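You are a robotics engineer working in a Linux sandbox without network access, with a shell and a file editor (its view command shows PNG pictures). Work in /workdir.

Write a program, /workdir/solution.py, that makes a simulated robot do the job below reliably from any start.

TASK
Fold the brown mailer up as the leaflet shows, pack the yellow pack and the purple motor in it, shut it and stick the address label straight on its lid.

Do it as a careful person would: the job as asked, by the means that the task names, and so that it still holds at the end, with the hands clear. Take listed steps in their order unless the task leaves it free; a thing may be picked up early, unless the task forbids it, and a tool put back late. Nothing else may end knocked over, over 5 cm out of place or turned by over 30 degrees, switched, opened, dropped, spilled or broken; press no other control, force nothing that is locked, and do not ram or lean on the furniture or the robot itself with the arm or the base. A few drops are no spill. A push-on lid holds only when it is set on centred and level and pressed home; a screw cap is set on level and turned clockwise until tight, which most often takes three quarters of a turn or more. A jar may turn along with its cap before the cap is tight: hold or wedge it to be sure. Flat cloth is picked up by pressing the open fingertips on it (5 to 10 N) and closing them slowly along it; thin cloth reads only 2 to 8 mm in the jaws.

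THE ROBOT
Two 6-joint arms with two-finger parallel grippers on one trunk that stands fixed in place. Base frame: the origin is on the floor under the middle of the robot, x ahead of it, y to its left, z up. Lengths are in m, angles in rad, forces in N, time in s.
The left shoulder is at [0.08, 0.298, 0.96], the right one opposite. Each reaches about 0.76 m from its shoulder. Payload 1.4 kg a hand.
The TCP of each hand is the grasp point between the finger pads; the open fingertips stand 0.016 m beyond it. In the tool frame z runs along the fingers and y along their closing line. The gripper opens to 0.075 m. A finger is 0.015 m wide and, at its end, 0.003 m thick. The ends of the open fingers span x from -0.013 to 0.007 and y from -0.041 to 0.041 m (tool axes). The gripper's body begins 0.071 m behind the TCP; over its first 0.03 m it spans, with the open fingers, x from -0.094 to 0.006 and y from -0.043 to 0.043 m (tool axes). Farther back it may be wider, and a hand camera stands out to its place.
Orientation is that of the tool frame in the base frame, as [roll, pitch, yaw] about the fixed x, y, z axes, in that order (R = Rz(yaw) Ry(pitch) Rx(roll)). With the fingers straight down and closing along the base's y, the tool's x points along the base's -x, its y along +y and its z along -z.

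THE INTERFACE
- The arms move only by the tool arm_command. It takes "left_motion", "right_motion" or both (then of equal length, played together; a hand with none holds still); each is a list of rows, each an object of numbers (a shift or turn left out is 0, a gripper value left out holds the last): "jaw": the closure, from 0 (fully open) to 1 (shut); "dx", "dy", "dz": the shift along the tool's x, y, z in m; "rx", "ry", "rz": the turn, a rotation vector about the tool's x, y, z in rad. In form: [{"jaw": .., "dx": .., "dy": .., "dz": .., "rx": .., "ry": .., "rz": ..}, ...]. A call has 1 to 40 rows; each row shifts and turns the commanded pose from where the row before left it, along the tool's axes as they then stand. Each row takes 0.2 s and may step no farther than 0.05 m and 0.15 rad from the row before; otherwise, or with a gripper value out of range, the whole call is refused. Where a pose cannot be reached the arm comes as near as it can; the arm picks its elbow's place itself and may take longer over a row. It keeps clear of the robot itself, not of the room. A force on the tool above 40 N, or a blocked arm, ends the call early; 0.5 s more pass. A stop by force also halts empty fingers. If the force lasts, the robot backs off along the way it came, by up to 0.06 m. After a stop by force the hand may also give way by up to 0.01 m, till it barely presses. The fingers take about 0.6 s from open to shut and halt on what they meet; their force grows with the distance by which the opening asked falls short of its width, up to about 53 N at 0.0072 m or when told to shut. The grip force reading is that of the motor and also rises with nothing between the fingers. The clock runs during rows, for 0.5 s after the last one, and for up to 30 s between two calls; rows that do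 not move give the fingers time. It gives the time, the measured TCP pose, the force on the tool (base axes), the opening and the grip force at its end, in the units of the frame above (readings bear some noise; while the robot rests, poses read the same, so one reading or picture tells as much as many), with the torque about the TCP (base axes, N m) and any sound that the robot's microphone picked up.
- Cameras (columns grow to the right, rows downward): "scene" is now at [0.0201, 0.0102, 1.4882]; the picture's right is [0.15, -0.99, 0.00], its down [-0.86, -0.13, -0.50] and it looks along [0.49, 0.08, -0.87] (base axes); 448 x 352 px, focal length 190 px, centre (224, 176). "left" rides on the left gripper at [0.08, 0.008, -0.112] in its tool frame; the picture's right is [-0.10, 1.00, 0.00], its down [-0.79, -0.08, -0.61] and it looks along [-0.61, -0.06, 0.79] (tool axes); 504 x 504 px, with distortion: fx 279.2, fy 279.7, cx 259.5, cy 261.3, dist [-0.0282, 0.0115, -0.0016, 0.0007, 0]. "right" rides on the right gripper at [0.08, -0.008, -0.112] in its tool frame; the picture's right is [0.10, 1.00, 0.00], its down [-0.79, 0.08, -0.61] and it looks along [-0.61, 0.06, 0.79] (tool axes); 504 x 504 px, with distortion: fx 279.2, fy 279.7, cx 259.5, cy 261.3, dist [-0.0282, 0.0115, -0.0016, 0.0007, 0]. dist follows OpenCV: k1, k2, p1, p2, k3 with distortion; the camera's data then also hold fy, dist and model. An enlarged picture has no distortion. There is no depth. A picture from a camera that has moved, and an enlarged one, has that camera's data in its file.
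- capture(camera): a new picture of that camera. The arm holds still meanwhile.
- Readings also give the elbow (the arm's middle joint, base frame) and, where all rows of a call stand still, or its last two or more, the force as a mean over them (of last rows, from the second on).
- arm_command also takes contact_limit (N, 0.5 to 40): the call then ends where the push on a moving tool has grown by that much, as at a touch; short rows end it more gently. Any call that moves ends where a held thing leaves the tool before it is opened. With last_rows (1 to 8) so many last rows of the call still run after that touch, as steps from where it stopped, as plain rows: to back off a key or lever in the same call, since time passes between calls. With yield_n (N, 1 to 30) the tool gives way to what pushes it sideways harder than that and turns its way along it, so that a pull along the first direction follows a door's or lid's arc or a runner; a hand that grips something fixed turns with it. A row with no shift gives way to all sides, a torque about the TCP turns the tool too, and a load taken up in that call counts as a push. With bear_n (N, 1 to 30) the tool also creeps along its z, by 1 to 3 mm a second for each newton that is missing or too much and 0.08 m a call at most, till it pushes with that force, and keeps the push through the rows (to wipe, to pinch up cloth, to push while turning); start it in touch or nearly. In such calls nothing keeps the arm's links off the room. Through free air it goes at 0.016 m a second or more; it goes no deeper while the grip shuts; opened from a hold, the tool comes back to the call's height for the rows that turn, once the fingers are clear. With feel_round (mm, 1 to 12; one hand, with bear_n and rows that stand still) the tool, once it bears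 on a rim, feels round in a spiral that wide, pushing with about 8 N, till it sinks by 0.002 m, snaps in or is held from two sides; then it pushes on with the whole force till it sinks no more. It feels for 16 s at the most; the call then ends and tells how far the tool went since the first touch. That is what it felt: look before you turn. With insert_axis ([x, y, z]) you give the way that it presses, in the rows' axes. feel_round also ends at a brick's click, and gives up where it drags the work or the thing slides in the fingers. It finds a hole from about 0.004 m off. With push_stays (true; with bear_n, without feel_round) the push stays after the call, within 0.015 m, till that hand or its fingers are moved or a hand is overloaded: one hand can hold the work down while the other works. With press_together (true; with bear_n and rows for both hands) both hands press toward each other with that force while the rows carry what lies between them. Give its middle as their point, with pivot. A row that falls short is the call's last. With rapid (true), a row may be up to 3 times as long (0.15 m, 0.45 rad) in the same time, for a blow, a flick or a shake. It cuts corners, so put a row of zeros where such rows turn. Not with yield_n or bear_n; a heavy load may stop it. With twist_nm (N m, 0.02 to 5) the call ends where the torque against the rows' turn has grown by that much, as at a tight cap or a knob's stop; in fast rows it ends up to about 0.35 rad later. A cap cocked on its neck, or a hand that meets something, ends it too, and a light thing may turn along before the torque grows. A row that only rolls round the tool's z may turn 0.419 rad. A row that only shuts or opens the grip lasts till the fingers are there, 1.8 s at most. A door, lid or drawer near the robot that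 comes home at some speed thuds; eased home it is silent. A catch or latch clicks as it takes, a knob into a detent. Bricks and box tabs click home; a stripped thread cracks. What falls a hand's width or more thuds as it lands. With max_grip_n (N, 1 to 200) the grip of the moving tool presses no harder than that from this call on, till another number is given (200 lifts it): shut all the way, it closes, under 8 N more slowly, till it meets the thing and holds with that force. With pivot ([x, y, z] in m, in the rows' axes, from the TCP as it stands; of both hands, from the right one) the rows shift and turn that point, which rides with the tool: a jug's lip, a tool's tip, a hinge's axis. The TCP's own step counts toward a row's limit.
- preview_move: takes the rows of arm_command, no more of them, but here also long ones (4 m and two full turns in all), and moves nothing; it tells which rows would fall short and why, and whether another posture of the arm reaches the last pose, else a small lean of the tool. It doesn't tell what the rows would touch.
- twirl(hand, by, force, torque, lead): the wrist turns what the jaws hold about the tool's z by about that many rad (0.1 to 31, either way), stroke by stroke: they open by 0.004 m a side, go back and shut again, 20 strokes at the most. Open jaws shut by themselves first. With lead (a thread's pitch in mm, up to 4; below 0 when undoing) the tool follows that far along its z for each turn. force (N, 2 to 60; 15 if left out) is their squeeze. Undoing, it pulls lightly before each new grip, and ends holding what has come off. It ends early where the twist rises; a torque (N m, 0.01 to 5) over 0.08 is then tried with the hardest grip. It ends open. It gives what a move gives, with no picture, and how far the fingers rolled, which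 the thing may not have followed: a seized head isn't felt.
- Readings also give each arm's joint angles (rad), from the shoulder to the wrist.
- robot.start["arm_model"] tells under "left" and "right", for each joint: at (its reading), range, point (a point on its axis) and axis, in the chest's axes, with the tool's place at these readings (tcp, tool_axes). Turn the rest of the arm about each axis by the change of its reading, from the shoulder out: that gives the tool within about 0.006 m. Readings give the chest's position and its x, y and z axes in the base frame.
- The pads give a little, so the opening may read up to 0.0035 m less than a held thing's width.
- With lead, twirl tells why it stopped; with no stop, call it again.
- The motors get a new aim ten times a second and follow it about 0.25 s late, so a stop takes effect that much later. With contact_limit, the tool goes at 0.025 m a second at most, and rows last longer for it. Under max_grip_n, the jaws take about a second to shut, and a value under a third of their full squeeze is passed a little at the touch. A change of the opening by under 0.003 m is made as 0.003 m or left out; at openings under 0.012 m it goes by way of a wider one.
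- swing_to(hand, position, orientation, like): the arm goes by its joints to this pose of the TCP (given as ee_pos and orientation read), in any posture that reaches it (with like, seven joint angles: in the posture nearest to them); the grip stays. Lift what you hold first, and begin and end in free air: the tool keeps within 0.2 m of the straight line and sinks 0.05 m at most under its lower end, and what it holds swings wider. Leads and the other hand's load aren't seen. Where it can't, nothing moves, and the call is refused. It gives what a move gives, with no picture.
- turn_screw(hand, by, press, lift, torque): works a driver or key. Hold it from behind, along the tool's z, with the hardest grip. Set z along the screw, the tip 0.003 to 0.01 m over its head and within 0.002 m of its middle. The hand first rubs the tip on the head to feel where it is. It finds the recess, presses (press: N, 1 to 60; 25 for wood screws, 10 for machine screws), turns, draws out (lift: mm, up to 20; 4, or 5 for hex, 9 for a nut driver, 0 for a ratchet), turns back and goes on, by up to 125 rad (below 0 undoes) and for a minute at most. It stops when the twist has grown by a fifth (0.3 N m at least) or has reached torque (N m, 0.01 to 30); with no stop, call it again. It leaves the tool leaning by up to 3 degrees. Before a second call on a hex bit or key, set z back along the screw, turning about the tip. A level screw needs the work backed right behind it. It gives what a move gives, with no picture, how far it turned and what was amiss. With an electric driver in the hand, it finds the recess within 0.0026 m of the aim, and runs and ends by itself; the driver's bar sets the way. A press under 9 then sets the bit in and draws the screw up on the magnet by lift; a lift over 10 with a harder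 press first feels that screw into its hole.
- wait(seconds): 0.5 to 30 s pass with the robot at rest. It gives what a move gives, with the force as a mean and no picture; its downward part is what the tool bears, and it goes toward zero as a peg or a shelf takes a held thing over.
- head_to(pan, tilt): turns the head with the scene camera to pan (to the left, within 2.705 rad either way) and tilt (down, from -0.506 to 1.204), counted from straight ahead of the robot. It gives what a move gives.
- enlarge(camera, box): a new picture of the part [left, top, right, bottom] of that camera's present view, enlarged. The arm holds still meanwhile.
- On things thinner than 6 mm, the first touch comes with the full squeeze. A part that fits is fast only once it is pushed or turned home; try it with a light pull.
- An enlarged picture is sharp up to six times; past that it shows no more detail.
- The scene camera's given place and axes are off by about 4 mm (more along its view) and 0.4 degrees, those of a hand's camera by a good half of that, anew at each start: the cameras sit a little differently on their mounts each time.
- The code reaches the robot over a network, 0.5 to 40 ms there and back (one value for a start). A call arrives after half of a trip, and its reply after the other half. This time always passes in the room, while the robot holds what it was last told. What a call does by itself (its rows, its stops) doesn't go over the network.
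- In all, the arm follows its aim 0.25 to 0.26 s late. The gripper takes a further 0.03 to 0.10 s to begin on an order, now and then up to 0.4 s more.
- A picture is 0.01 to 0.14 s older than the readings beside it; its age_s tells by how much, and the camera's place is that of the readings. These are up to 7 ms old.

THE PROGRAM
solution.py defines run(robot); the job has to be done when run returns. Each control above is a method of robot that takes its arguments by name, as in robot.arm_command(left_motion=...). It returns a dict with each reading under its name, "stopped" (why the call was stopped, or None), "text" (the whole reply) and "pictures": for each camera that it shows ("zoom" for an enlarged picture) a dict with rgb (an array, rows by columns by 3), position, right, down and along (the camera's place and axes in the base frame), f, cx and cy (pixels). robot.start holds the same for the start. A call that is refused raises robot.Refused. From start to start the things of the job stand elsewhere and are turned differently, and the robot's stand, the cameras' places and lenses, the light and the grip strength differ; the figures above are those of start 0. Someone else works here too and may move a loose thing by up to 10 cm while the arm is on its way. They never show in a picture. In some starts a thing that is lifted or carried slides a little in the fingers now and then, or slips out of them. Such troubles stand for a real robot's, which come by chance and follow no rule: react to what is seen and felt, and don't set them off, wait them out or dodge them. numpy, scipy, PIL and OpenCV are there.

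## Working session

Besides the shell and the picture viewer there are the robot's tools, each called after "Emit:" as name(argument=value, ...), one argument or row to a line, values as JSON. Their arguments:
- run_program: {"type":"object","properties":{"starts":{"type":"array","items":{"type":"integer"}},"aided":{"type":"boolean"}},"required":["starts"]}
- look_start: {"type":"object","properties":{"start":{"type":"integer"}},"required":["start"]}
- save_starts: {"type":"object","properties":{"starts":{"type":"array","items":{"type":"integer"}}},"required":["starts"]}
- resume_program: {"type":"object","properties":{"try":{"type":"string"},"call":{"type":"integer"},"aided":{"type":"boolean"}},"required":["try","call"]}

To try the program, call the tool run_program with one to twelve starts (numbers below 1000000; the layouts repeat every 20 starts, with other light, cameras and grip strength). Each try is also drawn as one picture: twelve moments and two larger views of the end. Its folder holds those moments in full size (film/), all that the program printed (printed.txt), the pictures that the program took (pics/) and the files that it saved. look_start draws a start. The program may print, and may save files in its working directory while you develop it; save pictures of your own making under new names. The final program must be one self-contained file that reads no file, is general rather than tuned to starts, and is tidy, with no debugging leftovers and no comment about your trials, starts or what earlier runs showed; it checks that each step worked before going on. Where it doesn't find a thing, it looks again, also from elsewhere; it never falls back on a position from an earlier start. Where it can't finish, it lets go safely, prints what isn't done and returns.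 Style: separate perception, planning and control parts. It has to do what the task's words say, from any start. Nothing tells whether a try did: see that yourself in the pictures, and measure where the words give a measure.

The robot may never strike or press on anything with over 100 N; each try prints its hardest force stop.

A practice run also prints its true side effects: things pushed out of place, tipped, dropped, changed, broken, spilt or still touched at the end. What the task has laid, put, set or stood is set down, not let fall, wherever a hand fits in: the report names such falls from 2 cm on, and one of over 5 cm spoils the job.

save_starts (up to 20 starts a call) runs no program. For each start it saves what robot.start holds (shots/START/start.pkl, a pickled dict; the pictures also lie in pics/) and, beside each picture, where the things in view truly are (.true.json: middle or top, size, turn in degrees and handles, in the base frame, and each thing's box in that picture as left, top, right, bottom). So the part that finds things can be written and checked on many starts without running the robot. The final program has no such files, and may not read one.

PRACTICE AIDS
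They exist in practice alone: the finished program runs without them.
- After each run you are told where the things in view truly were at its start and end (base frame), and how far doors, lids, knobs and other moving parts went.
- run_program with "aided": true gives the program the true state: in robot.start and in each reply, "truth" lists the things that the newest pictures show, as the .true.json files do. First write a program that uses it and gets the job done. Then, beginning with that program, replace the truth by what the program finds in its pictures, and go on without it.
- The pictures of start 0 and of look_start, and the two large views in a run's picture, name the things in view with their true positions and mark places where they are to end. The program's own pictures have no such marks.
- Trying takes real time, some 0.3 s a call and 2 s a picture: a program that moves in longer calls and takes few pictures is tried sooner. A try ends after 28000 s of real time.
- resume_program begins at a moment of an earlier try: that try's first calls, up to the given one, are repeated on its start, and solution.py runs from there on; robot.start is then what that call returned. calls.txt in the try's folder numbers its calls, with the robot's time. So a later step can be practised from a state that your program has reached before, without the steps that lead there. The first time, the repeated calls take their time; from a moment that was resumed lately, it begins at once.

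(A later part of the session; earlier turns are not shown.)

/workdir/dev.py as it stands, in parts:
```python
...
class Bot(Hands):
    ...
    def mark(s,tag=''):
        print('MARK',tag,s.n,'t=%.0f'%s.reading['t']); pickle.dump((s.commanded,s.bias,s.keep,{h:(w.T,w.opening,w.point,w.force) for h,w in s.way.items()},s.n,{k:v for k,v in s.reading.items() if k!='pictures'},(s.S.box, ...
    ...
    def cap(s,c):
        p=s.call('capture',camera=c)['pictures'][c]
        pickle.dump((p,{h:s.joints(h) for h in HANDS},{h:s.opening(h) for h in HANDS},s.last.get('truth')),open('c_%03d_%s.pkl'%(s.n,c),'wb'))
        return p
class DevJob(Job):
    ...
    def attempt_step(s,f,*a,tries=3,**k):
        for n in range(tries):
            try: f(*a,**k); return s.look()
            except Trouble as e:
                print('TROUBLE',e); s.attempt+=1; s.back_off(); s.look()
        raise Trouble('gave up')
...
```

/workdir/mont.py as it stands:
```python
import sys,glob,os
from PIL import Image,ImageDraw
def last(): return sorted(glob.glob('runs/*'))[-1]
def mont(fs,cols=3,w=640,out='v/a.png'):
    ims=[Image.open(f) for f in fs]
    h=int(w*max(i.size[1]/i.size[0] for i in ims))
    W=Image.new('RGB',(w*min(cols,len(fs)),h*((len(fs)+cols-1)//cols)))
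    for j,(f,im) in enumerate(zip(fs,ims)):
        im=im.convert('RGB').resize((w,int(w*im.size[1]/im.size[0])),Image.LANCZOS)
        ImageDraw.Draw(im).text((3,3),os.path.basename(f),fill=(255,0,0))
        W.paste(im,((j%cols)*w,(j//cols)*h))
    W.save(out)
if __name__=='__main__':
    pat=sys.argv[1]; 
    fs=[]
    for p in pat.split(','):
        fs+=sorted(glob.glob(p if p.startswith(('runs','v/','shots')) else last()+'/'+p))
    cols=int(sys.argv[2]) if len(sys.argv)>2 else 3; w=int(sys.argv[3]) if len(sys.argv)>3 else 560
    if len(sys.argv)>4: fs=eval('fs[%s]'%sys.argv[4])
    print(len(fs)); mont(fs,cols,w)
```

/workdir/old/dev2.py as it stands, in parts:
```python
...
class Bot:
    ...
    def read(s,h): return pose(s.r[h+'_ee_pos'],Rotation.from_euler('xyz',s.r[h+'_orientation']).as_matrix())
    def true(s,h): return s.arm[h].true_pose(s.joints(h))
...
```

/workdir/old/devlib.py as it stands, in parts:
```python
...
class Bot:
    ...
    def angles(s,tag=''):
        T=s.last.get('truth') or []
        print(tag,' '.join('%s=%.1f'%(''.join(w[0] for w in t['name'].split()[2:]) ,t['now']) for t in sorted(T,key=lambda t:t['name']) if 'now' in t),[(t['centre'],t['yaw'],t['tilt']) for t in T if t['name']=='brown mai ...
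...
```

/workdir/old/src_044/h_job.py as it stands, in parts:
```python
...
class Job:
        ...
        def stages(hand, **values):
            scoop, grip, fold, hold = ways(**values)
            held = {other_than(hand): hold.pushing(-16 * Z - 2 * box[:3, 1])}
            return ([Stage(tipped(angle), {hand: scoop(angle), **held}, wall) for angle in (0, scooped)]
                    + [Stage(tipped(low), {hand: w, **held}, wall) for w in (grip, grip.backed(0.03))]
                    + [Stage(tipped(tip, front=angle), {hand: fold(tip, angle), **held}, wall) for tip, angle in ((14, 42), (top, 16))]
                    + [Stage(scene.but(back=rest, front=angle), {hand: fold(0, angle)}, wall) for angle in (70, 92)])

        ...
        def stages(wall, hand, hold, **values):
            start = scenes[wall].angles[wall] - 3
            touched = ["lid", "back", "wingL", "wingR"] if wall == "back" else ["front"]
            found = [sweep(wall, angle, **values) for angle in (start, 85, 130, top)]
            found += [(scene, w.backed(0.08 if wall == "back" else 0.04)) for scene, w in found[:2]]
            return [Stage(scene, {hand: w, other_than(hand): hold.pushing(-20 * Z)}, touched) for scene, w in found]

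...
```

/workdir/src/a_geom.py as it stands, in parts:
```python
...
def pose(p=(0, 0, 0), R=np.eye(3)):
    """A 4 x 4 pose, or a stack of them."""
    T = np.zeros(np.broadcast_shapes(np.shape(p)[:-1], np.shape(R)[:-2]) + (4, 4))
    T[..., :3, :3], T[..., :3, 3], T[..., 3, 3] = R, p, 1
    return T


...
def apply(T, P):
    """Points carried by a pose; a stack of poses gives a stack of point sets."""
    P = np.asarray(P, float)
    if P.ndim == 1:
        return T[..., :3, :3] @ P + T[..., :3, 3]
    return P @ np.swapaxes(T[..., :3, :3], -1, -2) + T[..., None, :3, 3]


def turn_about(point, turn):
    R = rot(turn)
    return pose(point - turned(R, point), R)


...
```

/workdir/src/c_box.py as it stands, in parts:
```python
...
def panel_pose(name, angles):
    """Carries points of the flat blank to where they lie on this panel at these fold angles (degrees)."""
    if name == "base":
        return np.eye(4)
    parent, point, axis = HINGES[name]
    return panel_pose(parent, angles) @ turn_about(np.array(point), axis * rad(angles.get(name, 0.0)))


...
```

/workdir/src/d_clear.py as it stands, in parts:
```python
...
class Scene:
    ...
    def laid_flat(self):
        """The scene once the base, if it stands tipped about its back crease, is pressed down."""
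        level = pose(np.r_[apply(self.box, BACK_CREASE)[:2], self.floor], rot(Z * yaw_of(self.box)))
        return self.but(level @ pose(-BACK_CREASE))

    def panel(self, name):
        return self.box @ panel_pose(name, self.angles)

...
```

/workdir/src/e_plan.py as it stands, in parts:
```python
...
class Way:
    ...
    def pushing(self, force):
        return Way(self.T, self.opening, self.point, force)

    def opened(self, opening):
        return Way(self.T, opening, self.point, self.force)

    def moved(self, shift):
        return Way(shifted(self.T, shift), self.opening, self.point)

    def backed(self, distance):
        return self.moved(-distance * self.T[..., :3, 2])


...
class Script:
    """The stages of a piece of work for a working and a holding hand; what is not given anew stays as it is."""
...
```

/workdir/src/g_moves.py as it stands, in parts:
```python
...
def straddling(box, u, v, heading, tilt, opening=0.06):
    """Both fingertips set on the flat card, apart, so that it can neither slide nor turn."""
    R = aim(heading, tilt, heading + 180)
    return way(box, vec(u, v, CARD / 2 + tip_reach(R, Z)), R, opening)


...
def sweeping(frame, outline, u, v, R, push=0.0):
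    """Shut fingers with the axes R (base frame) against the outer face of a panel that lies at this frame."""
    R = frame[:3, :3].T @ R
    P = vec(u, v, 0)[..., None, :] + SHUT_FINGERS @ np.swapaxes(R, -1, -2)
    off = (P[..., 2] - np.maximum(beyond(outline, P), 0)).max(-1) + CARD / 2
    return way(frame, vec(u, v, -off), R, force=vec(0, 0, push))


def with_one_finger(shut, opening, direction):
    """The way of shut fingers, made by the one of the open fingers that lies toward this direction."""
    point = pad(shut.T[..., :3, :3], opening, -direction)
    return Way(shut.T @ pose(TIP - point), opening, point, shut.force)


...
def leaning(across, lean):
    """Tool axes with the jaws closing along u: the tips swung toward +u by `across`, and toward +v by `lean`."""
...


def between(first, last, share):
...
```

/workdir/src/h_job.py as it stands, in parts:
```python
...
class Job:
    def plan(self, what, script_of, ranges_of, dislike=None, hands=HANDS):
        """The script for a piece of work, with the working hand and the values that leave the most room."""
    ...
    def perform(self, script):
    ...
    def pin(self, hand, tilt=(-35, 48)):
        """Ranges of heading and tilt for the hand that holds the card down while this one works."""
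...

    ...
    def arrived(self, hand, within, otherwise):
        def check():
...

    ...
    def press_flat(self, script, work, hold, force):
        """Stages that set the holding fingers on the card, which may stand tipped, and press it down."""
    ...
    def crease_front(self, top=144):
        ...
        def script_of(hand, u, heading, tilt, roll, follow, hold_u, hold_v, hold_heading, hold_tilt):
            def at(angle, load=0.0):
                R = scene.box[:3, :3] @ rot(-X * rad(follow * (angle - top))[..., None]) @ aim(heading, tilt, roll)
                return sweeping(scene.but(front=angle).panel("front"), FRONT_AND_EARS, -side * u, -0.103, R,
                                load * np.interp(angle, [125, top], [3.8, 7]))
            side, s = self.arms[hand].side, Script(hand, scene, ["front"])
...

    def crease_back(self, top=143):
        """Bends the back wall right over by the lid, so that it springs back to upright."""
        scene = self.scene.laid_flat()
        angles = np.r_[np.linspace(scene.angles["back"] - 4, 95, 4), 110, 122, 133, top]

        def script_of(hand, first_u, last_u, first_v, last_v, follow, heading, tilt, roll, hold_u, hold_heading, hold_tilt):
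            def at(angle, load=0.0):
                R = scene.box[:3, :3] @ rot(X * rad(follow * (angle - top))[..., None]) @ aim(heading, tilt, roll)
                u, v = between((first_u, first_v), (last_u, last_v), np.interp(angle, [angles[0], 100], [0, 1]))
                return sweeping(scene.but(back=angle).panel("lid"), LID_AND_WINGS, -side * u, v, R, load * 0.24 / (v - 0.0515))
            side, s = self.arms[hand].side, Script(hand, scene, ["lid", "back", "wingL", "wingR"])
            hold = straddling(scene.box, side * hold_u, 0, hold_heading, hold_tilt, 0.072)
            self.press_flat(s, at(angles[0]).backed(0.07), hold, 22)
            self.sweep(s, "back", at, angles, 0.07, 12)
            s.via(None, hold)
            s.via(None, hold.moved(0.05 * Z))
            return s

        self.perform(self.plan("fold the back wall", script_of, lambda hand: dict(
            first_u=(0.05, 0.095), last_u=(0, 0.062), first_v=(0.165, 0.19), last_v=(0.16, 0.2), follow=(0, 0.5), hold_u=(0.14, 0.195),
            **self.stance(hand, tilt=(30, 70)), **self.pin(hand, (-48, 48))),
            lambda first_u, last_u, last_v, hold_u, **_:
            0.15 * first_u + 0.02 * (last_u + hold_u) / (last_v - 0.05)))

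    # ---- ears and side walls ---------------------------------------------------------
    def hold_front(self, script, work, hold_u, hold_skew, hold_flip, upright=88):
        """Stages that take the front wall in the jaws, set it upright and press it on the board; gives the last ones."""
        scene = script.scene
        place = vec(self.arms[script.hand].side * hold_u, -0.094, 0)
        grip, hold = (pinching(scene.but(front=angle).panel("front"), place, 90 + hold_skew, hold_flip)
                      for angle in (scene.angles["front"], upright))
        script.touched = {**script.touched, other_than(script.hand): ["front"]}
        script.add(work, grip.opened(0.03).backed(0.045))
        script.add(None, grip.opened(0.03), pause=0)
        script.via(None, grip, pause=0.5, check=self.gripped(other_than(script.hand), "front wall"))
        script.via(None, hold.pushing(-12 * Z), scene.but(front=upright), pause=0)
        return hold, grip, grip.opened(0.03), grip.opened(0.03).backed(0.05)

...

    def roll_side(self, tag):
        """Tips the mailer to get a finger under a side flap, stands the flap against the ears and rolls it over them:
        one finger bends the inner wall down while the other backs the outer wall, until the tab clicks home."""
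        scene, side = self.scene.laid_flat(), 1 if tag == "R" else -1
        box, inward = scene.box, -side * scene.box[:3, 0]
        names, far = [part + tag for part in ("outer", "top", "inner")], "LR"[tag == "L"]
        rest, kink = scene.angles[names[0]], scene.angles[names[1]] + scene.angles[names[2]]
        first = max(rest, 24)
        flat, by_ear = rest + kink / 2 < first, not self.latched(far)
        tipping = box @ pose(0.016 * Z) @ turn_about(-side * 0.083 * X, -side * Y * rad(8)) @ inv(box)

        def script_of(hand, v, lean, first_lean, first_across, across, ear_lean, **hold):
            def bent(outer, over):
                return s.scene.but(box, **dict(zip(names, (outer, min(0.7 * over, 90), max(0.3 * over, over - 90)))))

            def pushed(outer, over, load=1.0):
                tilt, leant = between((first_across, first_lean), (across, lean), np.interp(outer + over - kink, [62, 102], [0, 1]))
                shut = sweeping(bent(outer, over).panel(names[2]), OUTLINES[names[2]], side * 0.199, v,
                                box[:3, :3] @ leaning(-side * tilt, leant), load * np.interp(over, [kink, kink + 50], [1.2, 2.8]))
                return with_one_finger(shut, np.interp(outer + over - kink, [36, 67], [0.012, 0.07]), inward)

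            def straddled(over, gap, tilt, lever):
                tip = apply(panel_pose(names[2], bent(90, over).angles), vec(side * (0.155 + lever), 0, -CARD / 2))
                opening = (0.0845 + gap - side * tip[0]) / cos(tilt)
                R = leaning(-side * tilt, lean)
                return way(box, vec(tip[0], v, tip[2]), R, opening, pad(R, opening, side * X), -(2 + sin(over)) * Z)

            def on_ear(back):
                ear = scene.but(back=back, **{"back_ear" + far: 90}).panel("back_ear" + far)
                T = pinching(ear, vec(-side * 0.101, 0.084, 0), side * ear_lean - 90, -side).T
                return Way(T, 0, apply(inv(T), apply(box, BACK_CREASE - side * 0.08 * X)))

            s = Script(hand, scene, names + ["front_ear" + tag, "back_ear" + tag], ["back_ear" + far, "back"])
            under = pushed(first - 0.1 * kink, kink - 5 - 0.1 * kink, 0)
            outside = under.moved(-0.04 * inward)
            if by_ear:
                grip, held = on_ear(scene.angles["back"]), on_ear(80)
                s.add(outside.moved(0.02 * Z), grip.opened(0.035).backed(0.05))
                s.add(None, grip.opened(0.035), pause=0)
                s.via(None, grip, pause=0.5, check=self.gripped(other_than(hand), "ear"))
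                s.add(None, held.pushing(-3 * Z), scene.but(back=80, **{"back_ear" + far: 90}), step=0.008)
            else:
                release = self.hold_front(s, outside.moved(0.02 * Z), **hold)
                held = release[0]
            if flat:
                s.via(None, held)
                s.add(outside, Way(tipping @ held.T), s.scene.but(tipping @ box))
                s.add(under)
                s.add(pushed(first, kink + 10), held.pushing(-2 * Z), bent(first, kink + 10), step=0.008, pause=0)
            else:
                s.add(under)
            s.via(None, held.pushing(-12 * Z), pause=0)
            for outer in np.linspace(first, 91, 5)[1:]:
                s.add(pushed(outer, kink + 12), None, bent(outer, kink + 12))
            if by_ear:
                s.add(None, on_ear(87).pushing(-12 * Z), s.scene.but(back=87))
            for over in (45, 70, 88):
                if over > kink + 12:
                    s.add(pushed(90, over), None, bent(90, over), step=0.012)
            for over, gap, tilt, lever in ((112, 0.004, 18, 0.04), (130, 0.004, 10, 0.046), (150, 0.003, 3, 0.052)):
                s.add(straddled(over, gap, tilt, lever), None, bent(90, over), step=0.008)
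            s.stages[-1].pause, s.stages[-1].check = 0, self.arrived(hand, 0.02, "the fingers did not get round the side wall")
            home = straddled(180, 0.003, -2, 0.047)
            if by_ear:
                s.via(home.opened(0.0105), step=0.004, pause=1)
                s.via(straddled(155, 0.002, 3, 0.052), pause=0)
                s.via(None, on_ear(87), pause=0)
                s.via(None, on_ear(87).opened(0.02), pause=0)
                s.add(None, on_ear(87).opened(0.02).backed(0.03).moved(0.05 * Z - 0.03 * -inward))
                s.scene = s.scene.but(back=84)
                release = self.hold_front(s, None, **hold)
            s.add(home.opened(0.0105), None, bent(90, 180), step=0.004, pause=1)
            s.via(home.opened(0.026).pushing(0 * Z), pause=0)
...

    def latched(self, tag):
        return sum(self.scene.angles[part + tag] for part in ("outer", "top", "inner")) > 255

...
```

```bash
cd /workdir && python3 -c "
import json,glob
d=json.load(open('shots/3/pics/000_scene.true.json'))
for t in (d if isinstance(d,list) else d.get('things',d)): print({k:v for k,v in t.items() if k not in('box',)})
" | cut -c1-400
```

```text
{'name': 'brown mailer', 'centre': [0.415, -0.01, 0.75], 'size': [0.166, 0.103, 0.003], 'yaw': -90.0, 'tilt': 0, 'foot_top_z': [0.749, 0.752]}
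{'name': 'yellow pack', 'centre': [0.58, 0.354, 0.762], 'size': [0.056, 0.04, 0.026], 'yaw': -41.0, 'tilt': 0, 'foot_top_z': [0.749, 0.775]}
{'name': 'brown mailer inside', 'top': [0.419, -0.01, 0.752], 'size': [0.122, 0.076], 'yaw': -90.0}
{'name': 'purple motor', 'centre': [0.569, 0.187, 0.767], 'size': [0.072, 0.066, 0.036], 'yaw': 68.0, 'tilt': 0, 'foot_top_z': [0.749, 0.785]}
{'name': 'address label', 'centre': [0.418, -0.325, 0.824], 'size': [0.06, 0.08, 0.0], 'yaw': -90.0, 'tilt': 0, 'foot_top_z': [0.823, 0.825]}
{'name': 'brown mailer left inner wall', 'centre': [0.415, 0.177, 0.75], 'handles': [[0.415, 0.201, 0.75]], 'moves': 'turns', 'axis': [1.0, 0.0, 0.0], 'pivot': [0.415, 0.145, 0.75], 'now': -0.0, 'shut_open': [90.0, 0.0]}
{'name': 'brown mailer left wall top', 'centre': [0.415, 0.142, 0.75], 'moves': 'turns', 'axis': [1.0, 0.0, 0.0], 'pivot': [0.415, 0.138, 0.75], 'now': -0.0, 'shut_open': [90.0, 0.0]}
{'name': 'brown mailer right front ear', 'centre': [0.332, -0.113, 0.75], 'handles': [[0.336, -0.129, 0.75]], 'moves': 'turns', 'axis': [-1.0, 0.0, 0.0], 'pivot': [0.33, -0.09, 0.75], 'now': -0.0, 'shut_open': [90.0, 0.0]}
{'name': 'brown mailer left front ear', 'centre': [0.332, 0.093, 0.75], 'handles': [[0.336, 0.109, 0.75]], 'moves': 'turns', 'axis': [1.0, 0.0, 0.0], 'pivot': [0.33, 0.07, 0.75], 'now': -0.0, 'shut_open': [90.0, 0.0]}
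{'name': 'brown mailer left outer wall', 'centre': [0.415, 0.106, 0.75], 'moves': 'turns', 'axis': [1.0, 0.0, 0.0], 'pivot': [0.415, 0.073, 0.75], 'now': -0.0, 'shut_open': [90.0, 0.0]}
{'name': 'brown mailer right wall top', 'centre': [0.415, -0.162, 0.75], 'moves': 'turns', 'axis': [-1.0, 0.0, 0.0], 'pivot': [0.415, -0.158, 0.75], 'now': -0.0, 'shut_open': [90.0, 0.0]}
{'name': 'brown mailer right outer wall', 'centre': [0.415, -0.126, 0.75], 'moves': 'turns', 'axis': [-1.0, 0.0, 0.0], 'pivot': [0.415, -0.093, 0.75], 'now': 0.0, 'shut_open': [90.0, 0.0]}
{'name': 'brown mailer right inner wall', 'centre': [0.415, -0.197, 0.75], 'handles': [[0.415, -0.221, 0.75]], 'moves': 'turns', 'axis': [-1.0, 0.0, 0.0], 'pivot': [0.415, -0.165, 0.75], 'now': -0.0, 'shut_open': [90.0, 0.0]}
{'name': 'brown mailer front wall', 'centre': [0.331, -0.01, 0.75], 'moves': 'turns', 'axis': [0.0, 1.0, 0.0], 'pivot': [0.364, -0.01, 0.75], 'now': 0.0, 'shut_open': [90.0, 0.0]}
{'name': 'brown mailer left back ear', 'centre': [0.498, 0.093, 0.75], 'handles': [[0.494, 0.109, 0.75]], 'moves': 'turns', 'axis': [1.0, 0.0, 0.0], 'pivot': [0.5, 0.07, 0.75], 'now': 0.0, 'shut_open': [90.0, 0.0]}
{'name': 'brown mailer right back ear', 'centre': [0.498, -0.113, 0.75], 'handles': [[0.494, -0.129, 0.75]], 'moves': 'turns', 'axis': [-1.0, 0.0, 0.0], 'pivot': [0.5, -0.09, 0.75], 'now': 0.0, 'shut_open': [90.0, 0.0]}
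```

```bash
cd /workdir
cp src/h_job.py old/h_job_057.py
python3 - <<'E'
s=open('src/h_job.py').read()
a=s.index('    def roll_side(self, tag):'); b=s.index('    def latched(self, tag):')
new='''    def roll_side(self, tag):
        """Tips the mailer to get a finger under a side flap, stands the flap against the ears and rolls it over them:
        one finger bends the inner wall down while the other backs the outer wall, until the tab clicks home."""
        scene, side = self.scene.laid_flat(), 1 if tag == "R" else -1
        box, inward = scene.box, -side * scene.box[:3, 0]
        names = [part + tag for part in ("outer", "top", "inner")]
        rest, kink = scene.angles[names[0]], scene.angles[names[1]] + scene.angles[names[2]]
        first = max(rest, 24)
        flat = rest + kink / 2 < first
        tipping = box @ pose(0.016 * Z) @ turn_about(-side * 0.083 * X, -side * Y * rad(8)) @ inv(box)

        def script_of(hand, v, lean, first_lean, first_across, across, **hold):
            def bent(outer, over):
                return s.scene.but(box, **dict(zip(names, (outer, min(0.7 * over, 90), max(0.3 * over, over - 90)))))

            def pushed(outer, over, load=1.0):
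                tilt, leant = between((first_across, first_lean), (across, lean), np.interp(outer + over - kink, [62, 102], [0, 1]))
                shut = sweeping(bent(outer, over).panel(names[2]), OUTLINES[names[2]], side * 0.199, v,
                                box[:3, :3] @ leaning(-side * tilt, leant), load * np.interp(over, [kink, kink + 50], [1.2, 2.8]))
                return with_one_finger(shut, np.interp(outer + over - kink, [36, 67], [0.012, 0.07]), inward)

            def straddled(over, gap, tilt, lever):
                tip = apply(panel_pose(names[2], bent(90, over).angles), vec(side * (0.155 + lever), 0, -CARD / 2))
                opening = (0.0845 + gap - side * tip[0]) / cos(tilt)
                R = leaning(-side * tilt, lean)
                return way(box, vec(tip[0], v, tip[2]), R, opening, pad(R, opening, side * X), -(2 + sin(over)) * Z)

            s = Script(hand, scene, names + ["front_ear" + tag, "back_ear" + tag])
            under = pushed(first - 0.1 * kink, kink - 5 - 0.1 * kink, 0)
            outside = under.moved(-0.04 * inward)
            release = self.hold_front(s, outside.moved(0.02 * Z), **hold)
            held = release[0]
            if flat:
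                s.via(None, held)
                s.add(outside, Way(tipping @ held.T), s.scene.but(tipping @ box))
                s.add(under)
                s.add(pushed(first, kink + 10), held.pushing(-2 * Z), bent(first, kink + 10), step=0.008, pause=0)
            else:
                s.add(under)
            s.via(None, held.pushing(-12 * Z), pause=0)
            for outer in np.linspace(first, 91, 5)[1:]:
                s.add(pushed(outer, kink + 12), None, bent(outer, kink + 12))
            for over in (45, 70, 88):
                if over > kink + 12:
                    s.add(pushed(90, over), None, bent(90, over), step=0.012)
            for over, gap, tilt, lever in ((112, 0.004, 18, 0.036), (130, 0.004, 10, 0.041), (150, 0.003, 3, 0.046)):
                s.add(straddled(over, gap, tilt, lever), None, bent(90, over), step=0.008)
            s.stages[-1].pause, s.stages[-1].check = 0, self.arrived(hand, 0.02, "the fingers did not get round the side wall")
            s.via(straddled(160, 0.002, 0, 0.049), pause=0)
            s.via(straddled(168, 0.001, -2, 0.052), pause=0)
            home = straddled(180, 0.001, -3, 0.055)
            s.via(home.opened(0.014), pause=0)
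            s.add(home.opened(0.0095), None, bent(90, 180), step=0.004, pause=1)
            if self.probe: self.probe(s, home)
            s.via(home.opened(0.026).pushing(0 * Z), pause=0)
            s.add(home.opened(0.026).backed(0.07))
            for w in release:
                s.via(None, w)
            return s

        self.perform(self.plan("roll the side wall", script_of, lambda hand: dict(
            v=(-0.025, 0.005), lean=(0, 45), first_lean=(0, 35), first_across=(45, 58), across=(25, 40), **self.HOLD_FRONT),
            lambda v, lean, **_: 0.1 * abs(v) + 1e-4 * lean, [HANDS[side > 0]]))

'''
open('src/h_job.py','w').write(s[:a]+new+s[b:])
E
cat > solution.py <<'E'
exec(open('/workdir/dev.py').read())
def run(robot):
    j=DevJob(robot,3)
    j.slow=True; j.watch='back front front_earL back_earL outerL topL innerL'
    def pics(): j.b.cap('left'); j.b.cap('right'); j.b.mark()
    def probe(s,home):
        s.stages[-1].check=pics
        s.via(home.opened(0.0065),pause=1)
        s.via(home.opened(0.0065).pushing(-8*Z),pause=1)
        s.via(home.opened(0.0).pushing(-8*Z),pause=1)
        s.via(home.opened(0.014),pause=1)
    j.probe=probe
    o=j.note; j.note=lambda t: (o(t),print('   grip',j.b.reading['left_grip_force'],j.b.opening('left'),j.b.sounds) if t>17 else 0)
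    j.attempt_step(j.roll_side,'L',tries=1); j.b.mark(); print(j.b.sounds)
E
ls runs/054_start3/*.pkl | grep mark; python3 dry.py 3 $(ls runs/054_start3/mark* | sed -n 2p) | tail -5; grep -n "MARK" runs/054_start3/printed.txt
```

```text
runs/054_start3/mark_3_260.60.pkl
runs/054_start3/mark_3_286.10.pkl
   grip 0.0 0.026 []
   grip 0.0 0.026 []
MARK  136 t=320
[]
dry ok t=320
21:MARK  87 t=261
29:MARK  97 t=286
```

Emit:
resume_program(
  try="054_start3",
  call=97,
  aided=true,
)

```text
start 3: the program ran to its end; ended at 349 s after 42 calls; force stops 0; side effects: none; picture: runs/058_start3/film.png
truly, at the start (base frame, m): brown mailer middle [0.415, -0.01, 0.75], turned -90.0 degrees; yellow pack middle [0.58, 0.354, 0.762], turned -41.0 degrees; brown mailer inside top [0.419, -0.01, 0.752], turned -90.0 degrees; purple motor middle [0.569, 0.187, 0.767], turned 68.0 degrees; address label middle [0.418, -0.325, 0.824], turned -90.0 degrees; brown mailer left inner wall middle [0.415, 0.177, 0.75], turned to -0.0 degrees (shut 90.0, open 0.0); brown mailer left wall top middle [0.415, 0.142, 0.75], turned to -0.0 degrees (shut 90.0, open 0.0); brown mailer right front ear middle [0.332, -0.113, 0.75], turned to -0.0 degrees (shut 90.0, open 0.0); brown mailer left front ear middle [0.332, 0.093, 0.75], turned to -0.0 degrees (shut 90.0, open 0.0); brown mailer left outer wall middle [0.415, 0.106, 0.75], turned to -0.0 degrees (shut 90.0, open 0.0); brown mailer right wall top middle [0.415, -0.162, 0.75], turned to -0.0 degrees (shut 90.0, open 0.0); brown mailer right outer wall middle [0.415, -0.126, 0.75], turned to 0.0 degrees (shut 90.0, open 0.0); brown mailer right inner wall middle [0.415, -0.197, 0.75], turned to -0.0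 degrees (shut 90.0, open 0.0); brown mailer front wall middle [0.331, -0.01, 0.75], turned to 0.0 degrees (shut 90.0, open 0.0); brown mailer left back ear middle [0.498, 0.093, 0.75], turned to 0.0 degrees (shut 90.0, open 0.0); brown mailer right back ear middle [0.498, -0.113, 0.75], turned to 0.0 degrees (shut 90.0, open 0.0)
truly, at the end (base frame, m): brown mailer middle [0.382, 0.02, 0.75], turned -90.0 degrees; yellow pack middle [0.58, 0.354, 0.762], turned -41.0 degrees; brown mailer inside top [0.386, 0.02, 0.752], turned -90.0 degrees; purple motor middle [0.569, 0.187, 0.767], turned 68.0 degrees; address label middle [0.418, -0.325, 0.824], turned -90.0 degrees; label feeder middle [0.461, -0.325, 0.786], turned -90.0 degrees; brown mailer right inner wall middle [0.384, -0.166, 0.753], turned to 1.1 degrees (shut 90.0, open 0.0); brown mailer left wall top middle [0.381, 0.144, 0.805], turned to 37.0 degrees (shut 90.0, open 0.0); brown mailer right wall top middle [0.383, -0.131, 0.751], turned to 1.2 degrees (shut 90.0, open 0.0); brown mailer left inner wall middle [0.382, 0.114, 0.819], turned to 71.8 degrees (shut 90.0, open 0.0); brown mailer right lid wing middle [0.456, -0.075, 0.863], turned to 6.2 degrees (shut 90.0, open 0.0); brown mailer left outer wall middle [0.382, 0.124, 0.776], turned to 51.8 degrees (shut 90.0, open 0.0); brown mailer right outer wall middle [0.383, -0.096, 0.751], turned to 0.4 degrees (shut 90.0, open 0.0); brown mailer left lid wing middle [0.463, 0.116, 0.861], turned to -13.7 degrees (shut 90.0, open 0.0); brown mailer right front ear middle [0.349, -0.059, 0.785], turned to 92.8 degrees (shut 90.0, open 0.0); brown mailer left front ear middle [0.348, 0.1, 0.785], turned to 90.0 degrees (shut 90.0, open 0.0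)
truly, parts that move: brown mailer left inner wall turns from 90 (shut) to 0 (open) degrees: -0 at the start, -0 to 122.2 on the way, 71.8 at the end; brown mailer left wall top turns from 90 (shut) to 0 (open) degrees: -0 at the start, -0 to 72.4 on the way, 37 at the end; brown mailer right front ear turns from 90 (shut) to 0 (open) degrees: -0 at the start, -0 to 93 on the way, 92.8 at the end; brown mailer left front ear turns from 90 (shut) to 0 (open) degrees: -0 at the start, -0 to 90.6 on the way, 90 at the end; brown mailer left outer wall turns from 90 (shut) to 0 (open) degrees: -0 at the start, -0 to 90.4 on the way, 51.8 at the end; brown mailer right wall top turns from 90 (shut) to 0 (open) degrees: -0 at the start, -0 to 1.3 on the way, 1.2 at the end; brown mailer right outer wall turns from 90 (shut) to 0 (open) degrees: 0 at the start, 0 to 4.8 on the way, 0.4 at the end; brown mailer right inner wall turns from 90 (shut) to 0 (open) degrees: -0 at the start, -0 to 1.1 on the way, 1.1 at the end
, 1] F[0, 0, 15]
18 o36/3 back=76 beL=89 front=88 feL=91 innerL=83 outerL=88 topL=66 | 383 22 -91.0 t0 l err[3, -1, 1] F[-1, 0, 2] r err[-1, -1, 1] F[0, -1, 13]
   grip 0.7 0.0363 []
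19 o28/3 back=76 beL=89 front=88 feL=91 innerL=95 outerL=89 topL=63 | 383 22 -91.0 t0 l err[2, 0, 2] F[0, 0, 1] r err[-1, -1, 1] F[0, 0, 14]
   grip 0.3 0.0285 []
20 o20/3 back=76 beL=89 front=88 feL=90 innerL=106 outerL=89 topL=62 | 383 22 -91.0 t0 l err[1, 0, 6] F[-1, -1, 5] r err[-1, -1, 1] F[0, 0, 12]
   grip 6.0 0.0195 []
TEXT ['stopped in row 1 (left hand): the held thing left the tool; the commanded pose is now the measured one']
TEXT ['stopped in row 2 (left hand): the held thing left the tool; the commanded pose is now the measured one']
TEXT ['stopped in row 2 (left hand): the held thing left the tool; the commanded pose is now the measured one']
21 o12/3 back=77 beL=90 front=88 feL=90 innerL=122 outerL=90 topL=54 | 382 23 -91.0 t0 l err[2, 1, 7] F[0, -1, 4] r err[-1, -1, 0] F[-1, -1, 13]
   grip 7.2 0.0125 []
22 o10/3 back=77 beL=90 front=88 feL=90 innerL=122 outerL=90 topL=56 | 382 23 -91.0 t0 l err[2, 1, 7] F[-1, 0, 4] r err[-1, -1, 0] F[0, -1, 15]
   grip 9.8 0.0105 []
MARK  126 t=326
23 o9/3 back=77 beL=90 front=88 feL=90 innerL=122 outerL=90 topL=57 | 382 23 -91.0 t0 l err[1, 1, 7] F[-2, -2, 5] r err[-1, -1, 0] F[1, -1, 15]
   grip 23.7 0.009 []
24 o9/3 back=78 beL=90 front=88 feL=90 innerL=121 outerL=90 topL=58 | 382 23 -91.0 t0 l err[2, 1, 6] F[-1, 1, 10] r err[-1, -1, 0] F[0, -1, 15]
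   grip 23.7 0.009 []
25 o9/3 back=78 beL=90 front=88 feL=90 innerL=120 outerL=90 topL=59 | 382 23 -91.0 t0 l err[2, 1, 6] F[-1, -1, 9] r err[-1, -1, 0] F[1, -1, 15]
   grip 23.2 0.009 []
26 o14/3 back=79 beL=90 front=88 feL=90 innerL=119 outerL=90 topL=56 | 382 23 -91.0 t0 l err[1, 0, 1] F[1, -1, 1] r err[-1, -1, 0] F[-1, -1, 15]
   grip 0.6 0.014 []
27 o26/3 back=79 beL=90 front=88 feL=90 innerL=116 outerL=90 topL=54 | 382 23 -91.0 t0 l err[1, 0, 0] F[1, 0, 0] r err[-1, -1, 0] F[0, -1, 14]
   grip 0.2 0.0261 []
28 o26/3 back=78 beL=86 front=88 feL=90 innerL=73 outerL=79 topL=38 | 382 23 -91.0 t0 l err[-3, 0, -4] F[-1, 1, 0] r err[-1, -1, 0] F[0, 0, 16]
   grip 0.7 0.0261 []
32 o26/30 back=78 beL=86 front=81 feL=90 innerL=73 outerL=77 topL=39 | 382 21 -90.0 t0 l err[-4, -1, -4] F[-1, 0, -1] r err[2, -1, -3] F[0, 0, -1]
   grip 0.1 0.0261 []
look t=349 back=78 beL=86 beR=81 front=81 feL=90 feR=93 innerL=72 outerL=52 topL=37 wingL=-14 wingR=6 | 382 20 -90.0 t0
MARK  139 t=349
[]
```

```bash
cd /workdir && sed -n 8,18p runs/058_start3/printed.txt | cut -c1-170; ls runs/058_start3/pics; python3 mont.py 'pics/*left.png,pics/*right.png' 2 700
```

```text
8 o12/3 back=76 beL=83 front=88 feL=91 innerL=8 outerL=21 topL=8 | 383 23 -90.0 t0 l err[2, -1, 2] F[-1, 1, -1] r err[-2, -2, 1] F[-1, 0, 12]
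9 o44/3 back=76 beL=83 front=88 feL=91 innerL=7 outerL=41 topL=8 | 383 23 -90.0 t0 l err[2, -1, 2] F[-3, 1, -2] r err[-2, -1, 1] F[-1, 0, 13]
10 o70/3 back=76 beL=83 front=88 feL=91 innerL=7 outerL=58 topL=8 | 383 23 -91.0 t0 l err[2, -1, 3] F[-1, 1, 0] r err[-2, -1, 1] F[-1, -1, 14]
11 o70/3 back=76 beL=84 front=88 feL=91 innerL=7 outerL=74 topL=8 | 383 23 -91.0 t0 l err[1, -1, 2] F[-1, 2, -1] r err[-2, -1, 1] F[-1, 0, 14]
12 o70/3 back=76 beL=90 front=88 feL=91 innerL=7 outerL=90 topL=8 | 383 23 -91.0 t0 l err[1, 0, 0] F[0, -1, 0] r err[-2, -1, 1] F[0, 0, 14]
13 o70/3 back=76 beL=90 front=88 feL=91 innerL=14 outerL=90 topL=30 | 383 23 -91.0 t0 l err[-1, -1, 0] F[-2, -1, 2] r err[-2, -1, 1] F[1, -1, 13]
14 o71/3 back=76 beL=91 front=88 feL=91 innerL=24 outerL=90 topL=44 | 383 23 -91.0 t0 l err[-1, -1, 0] F[-1, -2, 2] r err[-2, -1, 1] F[0, 0, 14]
15 o71/3 back=76 beL=93 front=88 feL=91 innerL=34 outerL=90 topL=56 | 383 23 -91.0 t0 l err[-2, -1, -3] F[-1, 1, 2] r err[-2, -1, 1] F[0, 0, 15]
16 o49/3 back=76 beL=88 front=88 feL=91 innerL=45 outerL=87 topL=72 | 383 22 -91.0 t0 l err[-1, 0, 1] F[1, 0, 2] r err[-2, -1, 1] F[0, -1, 13]
17 o46/3 back=76 beL=89 front=88 feL=91 innerL=64 outerL=88 topL=70 | 383 22 -91.0 t0 l err[1, -1, 1] F[0, -1, 2] r err[-2, -1, 1] F[0, 0, 15]
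18 o36/3 back=76 beL=89 front=88 feL=91 innerL=83 outerL=88 topL=66 | 383 22 -91.0 t0 l err[3, -1, 1] F[-1, 0, 2] r err[-1, -1, 1] F[0, -1, 13]
129_zoom.json
129_zoom.png
159_left.json
159_left.png
160_right.json
160_right.png
174_zoom.json
174_zoom.png
2
```

View /workdir/v/a.png

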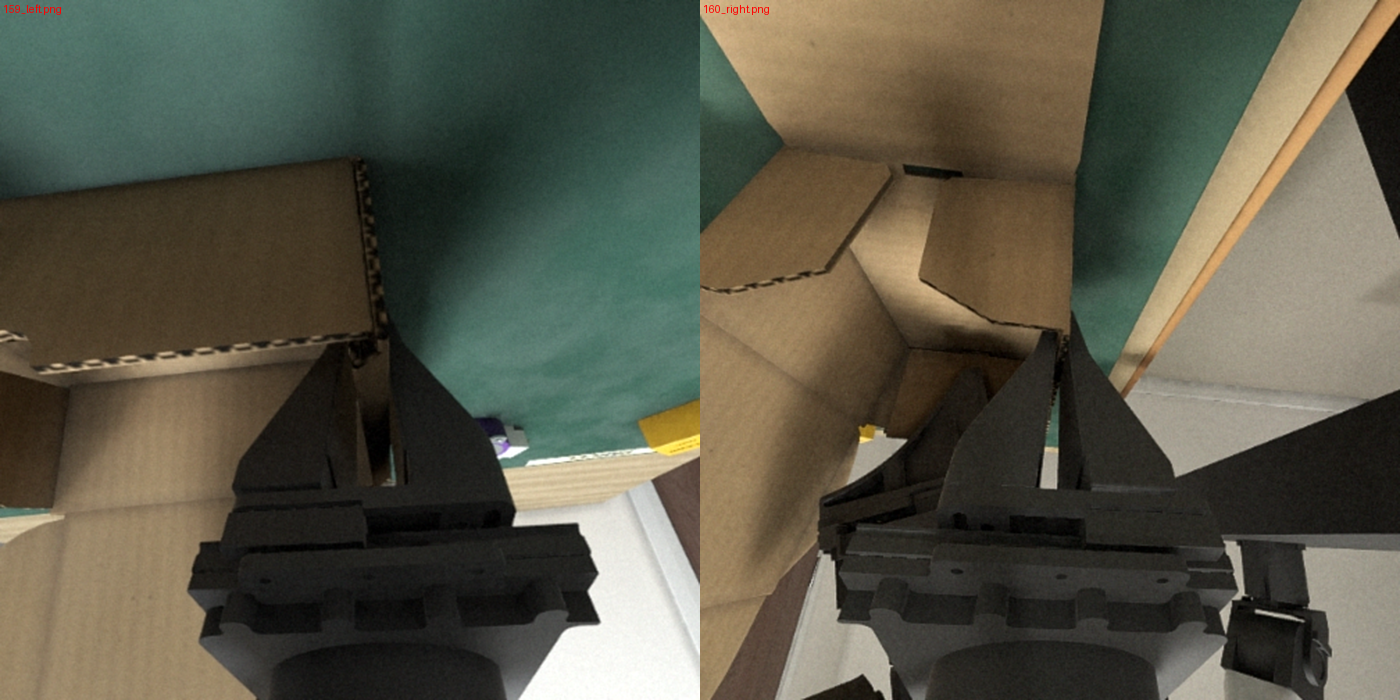

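```bash
cd /workdir; ls runs | grep -v start3; for d in $(ls -d runs/* | grep -v start3 | tail -8); do echo $d; grep -v "^plan\|TEXT" $d/printed.txt | cut -c1-150 | tail -6; done
```

```text
002_start0
003_start0
004_start0
012_start9
runs/002_start0
           ~~~~~~~~~~~~^^
Refused: it found no way there; nothing moved
runs/003_start0
8.00 times; it has an f, cx and cy of its own (352, 448, 3)
8.00 times; it has an f, cx and cy of its own (352, 448, 3)
8.00 times; it has an f, cx and cy of its own (352, 448, 3)
2.71 times; it has an f, cx and cy of its own (352, 448, 3)
6.29 times; it has an f, cx and cy of its own (352, 448, 3)
6.29 times; it has an f, cx and cy of its own (352, 448, 3)
runs/004_start0
right_elbow: [0.1531, -0.2718, 1.212]
right joints allow a turn about the tool's z of: [1.745, -2.443]
chest position: [-0.0, -0.0001, 0.9601]
chest axes: [[1.0, 0.0, 0.0], [0.0, 1.0, 0.0], [0.0, 0.0, 1.0]]
head pan, tilt: [0.0, 0.6]
right hand would fall short: row 1 (row 1: joint 4 at its end (1 is at the shoulder); short by 0.381 m and 0.0 rad; no clear posture reaches the last 
runs/012_start9
```

```bash
cd /workdir && python3 - <<'E'
s=open('src/h_job.py').read()
a=s.index('    def crease_back(self'); b=s.index('    # ---- ears and side walls')
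new='''    def crease_back(self, top=143):
        """Bends the back wall right over, by the lid and at last by its own rim, so that it springs back to upright."""
        scene = self.scene.laid_flat()
        angles = np.r_[np.linspace(scene.angles["back"] - 4, 95, 4), 110, 122, 133]

        def script_of(hand, first_u, last_u, first_v, last_v, follow, heading, tilt, roll, hold_u, hold_heading, hold_tilt, **last):
            def at(angle, load=0.0, slid=0.0):
                stance = between((heading, tilt, roll), last.values(), slid)
                R = scene.box[:3, :3] @ rot(X * rad((1 - slid) * follow * (angle - top))[..., None]) @ aim(*stance)
                u, v = between((first_u, first_v), (last_u, last_v), np.interp(angle, [angles[0], 100], [0, 1]))
                v = v + slid * (0.106 - v)
                return sweeping(scene.but(back=angle).panel("lid"), LID_AND_WINGS, -side * u, v, R, load * 0.24 / (v - 0.0515))
            side, s = self.arms[hand].side, Script(hand, scene, ["lid", "back", "wingL", "wingR"])
            hold = straddling(scene.box, side * hold_u, 0, hold_heading, hold_tilt, 0.072)
            self.press_flat(s, at(angles[0]).backed(0.07), hold, 22)
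            s.add(at(angles[0]))
            for angle in angles[1:]:
                s.add(at(angle, np.clip((angle - angles[0]) / 30, 0, 1)), None, scene.but(back=angle))
            for slid in (0.5, 1):
                s.add(at(133, 1, slid))
            s.add(at(top, 0, 1).pushing(scene.box[:3, :3] @ [0, -4.5, -13]), None, scene.but(back=top), pause=14)
            s.via(at(133, 1, 1), step=0.03)
            s.via(at(133, 1, 0.5), step=0.03)
            for angle in np.linspace(133, 72, 5):
                s.via(at(angle, 0.5 * (angle > 100)), step=0.03)
            s.add(at(72).backed(0.07), None, scene.but(back=80), step=0.03)
            s.via(None, hold)
            s.via(None, hold.moved(0.05 * Z))
            return s

        self.perform(self.plan("fold the back wall", script_of, lambda hand: dict(
            first_u=(0.05, 0.095), last_u=(0, 0.062), first_v=(0.165, 0.19), last_v=(0.16, 0.2), follow=(0, 0.5), hold_u=(0.14, 0.195),
            **self.stance(hand, tilt=(30, 70)), **self.pin(hand, (-48, 48)), **self.stance(hand, "last_", (0, 50))),
            lambda first_u, last_u, last_v, hold_u, heading, roll, last_heading, last_roll, **_:
            0.15 * first_u + 0.02 * (last_u + hold_u) / (last_v - 0.05) + 2e-5 * (abs(heading - last_heading) + abs(roll - last_roll))))

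'''
s=s[:a]+new+s[b:]
s=s.replace("load * np.interp(angle, [125, top], [3.8, 7]))","load * np.interp(angle, [125, top], [3.8, 11]))")
open('src/h_job.py','w').write(s)
E
cat > solution.py <<'E'
exec(open('/workdir/dev.py').read())
def run(robot):
    n=3 if abs(robot.start['left_ee_pos'][0]-pickle.load(open('/workdir/shots/3/start.pkl','rb'))['left_ee_pos'][0])<1e-3 else 9
    j=DevJob(robot,n); j.probe=None
    j.watch='back front lid'
    j.attempt_step(j.raise_front); j.attempt_step(j.crease_front); j.b.mark()
    j.attempt_step(j.crease_back); j.b.mark()
    if n==9: return
    j.watch='back front *ear*'
    for w,t in (('front','L'),('back','L'),('front','R'),('back','R')): j.attempt_step(j.fold_ear,w,t)
    j.b.mark(); j.attempt_step(j.stand_back_wall); j.b.mark()
    j.slow=True; j.watch='back front front_earL back_earL outerL topL innerL'
    j.attempt_step(j.roll_side,'L',tries=1); j.b.mark(); print(j.b.sounds)
E
python3 -c "
import pickle
for n in (3,9): print(pickle.load(open(f'shots/{n}/start.pkl','rb'))['left_ee_pos'])"
(python3 dry.py 3 | cut -c1-250 > /tmp/d3.txt &  python3 dry.py 9 | cut -c1-250 > /tmp/d9.txt; wait); cat /tmp/d3.txt /tmp/d9.txt
```

```text
[0.3342, 0.2103, 0.9658]
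[0.2779, 0.2787, 1.0293]
plan raise the front wall left scoop_u=-0.07 scoop_flip=0.762 u=-0.0475 flip=0.233 slant=45 skew=-19.5 hold_u=-0.011 hold_v=0.107 hold_heading=181 hold_tilt=44.6 room 16 cost 4 4.2s
plan fold the front wall left u=0.0239 follow=0.000419 hold_u=0.0303 hold_v=0.0312 heading=40.2 tilt=44.4 roll=-184 hold_heading=101 hold_tilt=6.11 room 15 cost 9 5.5s
MARK  22 t=46
plan fold the back wall right first_u=0.0713 last_u=0.0516 first_v=0.183 last_v=0.2 follow=0.249 hold_u=0.184 heading=153 tilt=70 roll=-92.2 hold_heading=2.85 hold_tilt=41.5 last_heading=162 last_tilt=0.148 last_roll=-70 room 17 cost 43 7.1s
MARK  29 t=71
plan fold the front_earL left hold_u=0.032 hold_skew=28.9 hold_flip=-0.775 heading=-25.2 tilt=15 roll=-211 last_heading=-18.7 last_tilt=44.6 last_roll=-205 turn_at=68.1 v=0.0686 room 16 cost 5 3.7s
plan fold the back_earL left hold_u=0.0463 hold_skew=29.2 hold_flip=-0.552 heading=25.9 tilt=31.7 roll=-13.2 last_heading=33.4 last_tilt=39.2 last_roll=-6.13 turn_at=64.4 v=0.0775 room 10 cost 10 5.4s
plan fold the front_earR right hold_u=0.0334 hold_skew=-19.6 hold_flip=0.622 heading=144 tilt=2.6 roll=-120 last_heading=177 last_tilt=43.1 last_roll=-132 turn_at=70.5 v=0.0684 room 15 cost 5 3.7s
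plan fold the back_earR right hold_u=0.0352 hold_skew=-34.1 hold_flip=0.183 heading=156 tilt=48.1 roll=-92.7 last_heading=104 last_tilt=36.7 last_roll=-92.7 turn_at=93.5 v=0.0764 room 9 cost 20 5.2s
MARK  69 t=139
plan set the back wall up right hold_u=0.0455 hold_skew=-35.5 hold_flip=0.739 u=0.1 heading=177 tilt=60.2 roll=-112 room 18 cost 10 4.3s
MARK  79 t=155
plan roll the side wall left v=-0.00143 lean=21.8 first_lean=15.4 first_across=58 across=34.3 hold_u=0.0477 hold_skew=32 hold_flip=-0.626 room 11 cost 5 7.8s
MARK  108 t=187
[]
dry ok t=187
plan raise the front wall left scoop_u=-0.0254 scoop_flip=0.391 u=-0.0297 flip=0.531 slant=48 skew=-1.18 hold_u=0.0276 hold_v=0.0924 hold_heading=178 hold_tilt=44.3 room 0 cost 42 5.0s
GUARD? -1 mm at t=0.0
GUARD? -4 mm at t=0.0
GUARD? -5 mm at t=0.0
GUARD? -9 mm at t=0.0
GUARD? -9 mm at t=0.0
GUARD? -9 mm at t=0.0
GUARD? -9 mm at t=0.0
GUARD? -29 mm at t=0.0
GUARD? -31 mm at t=0.0
GUARD? -13 mm at t=0.0
plan fold the front wall right u=0.027 follow=0 hold_u=0.0185 hold_v=0.0344 heading=153 tilt=39.7 roll=-2.28 hold_heading=78.2 hold_tilt=1.68 room 13 cost 13 6.1s
MARK  22 t=48
plan fold the back wall right first_u=0.0557 last_u=0.0539 first_v=0.19 last_v=0.2 follow=0.166 hold_u=0.177 heading=155 tilt=65.3 roll=-78.2 hold_heading=4.06 hold_tilt=40.9 last_heading=184 last_tilt=26.8 last_roll=-75.5 room 16 cost 40 6.8s
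MARK  29 t=72
dry ok t=72
```

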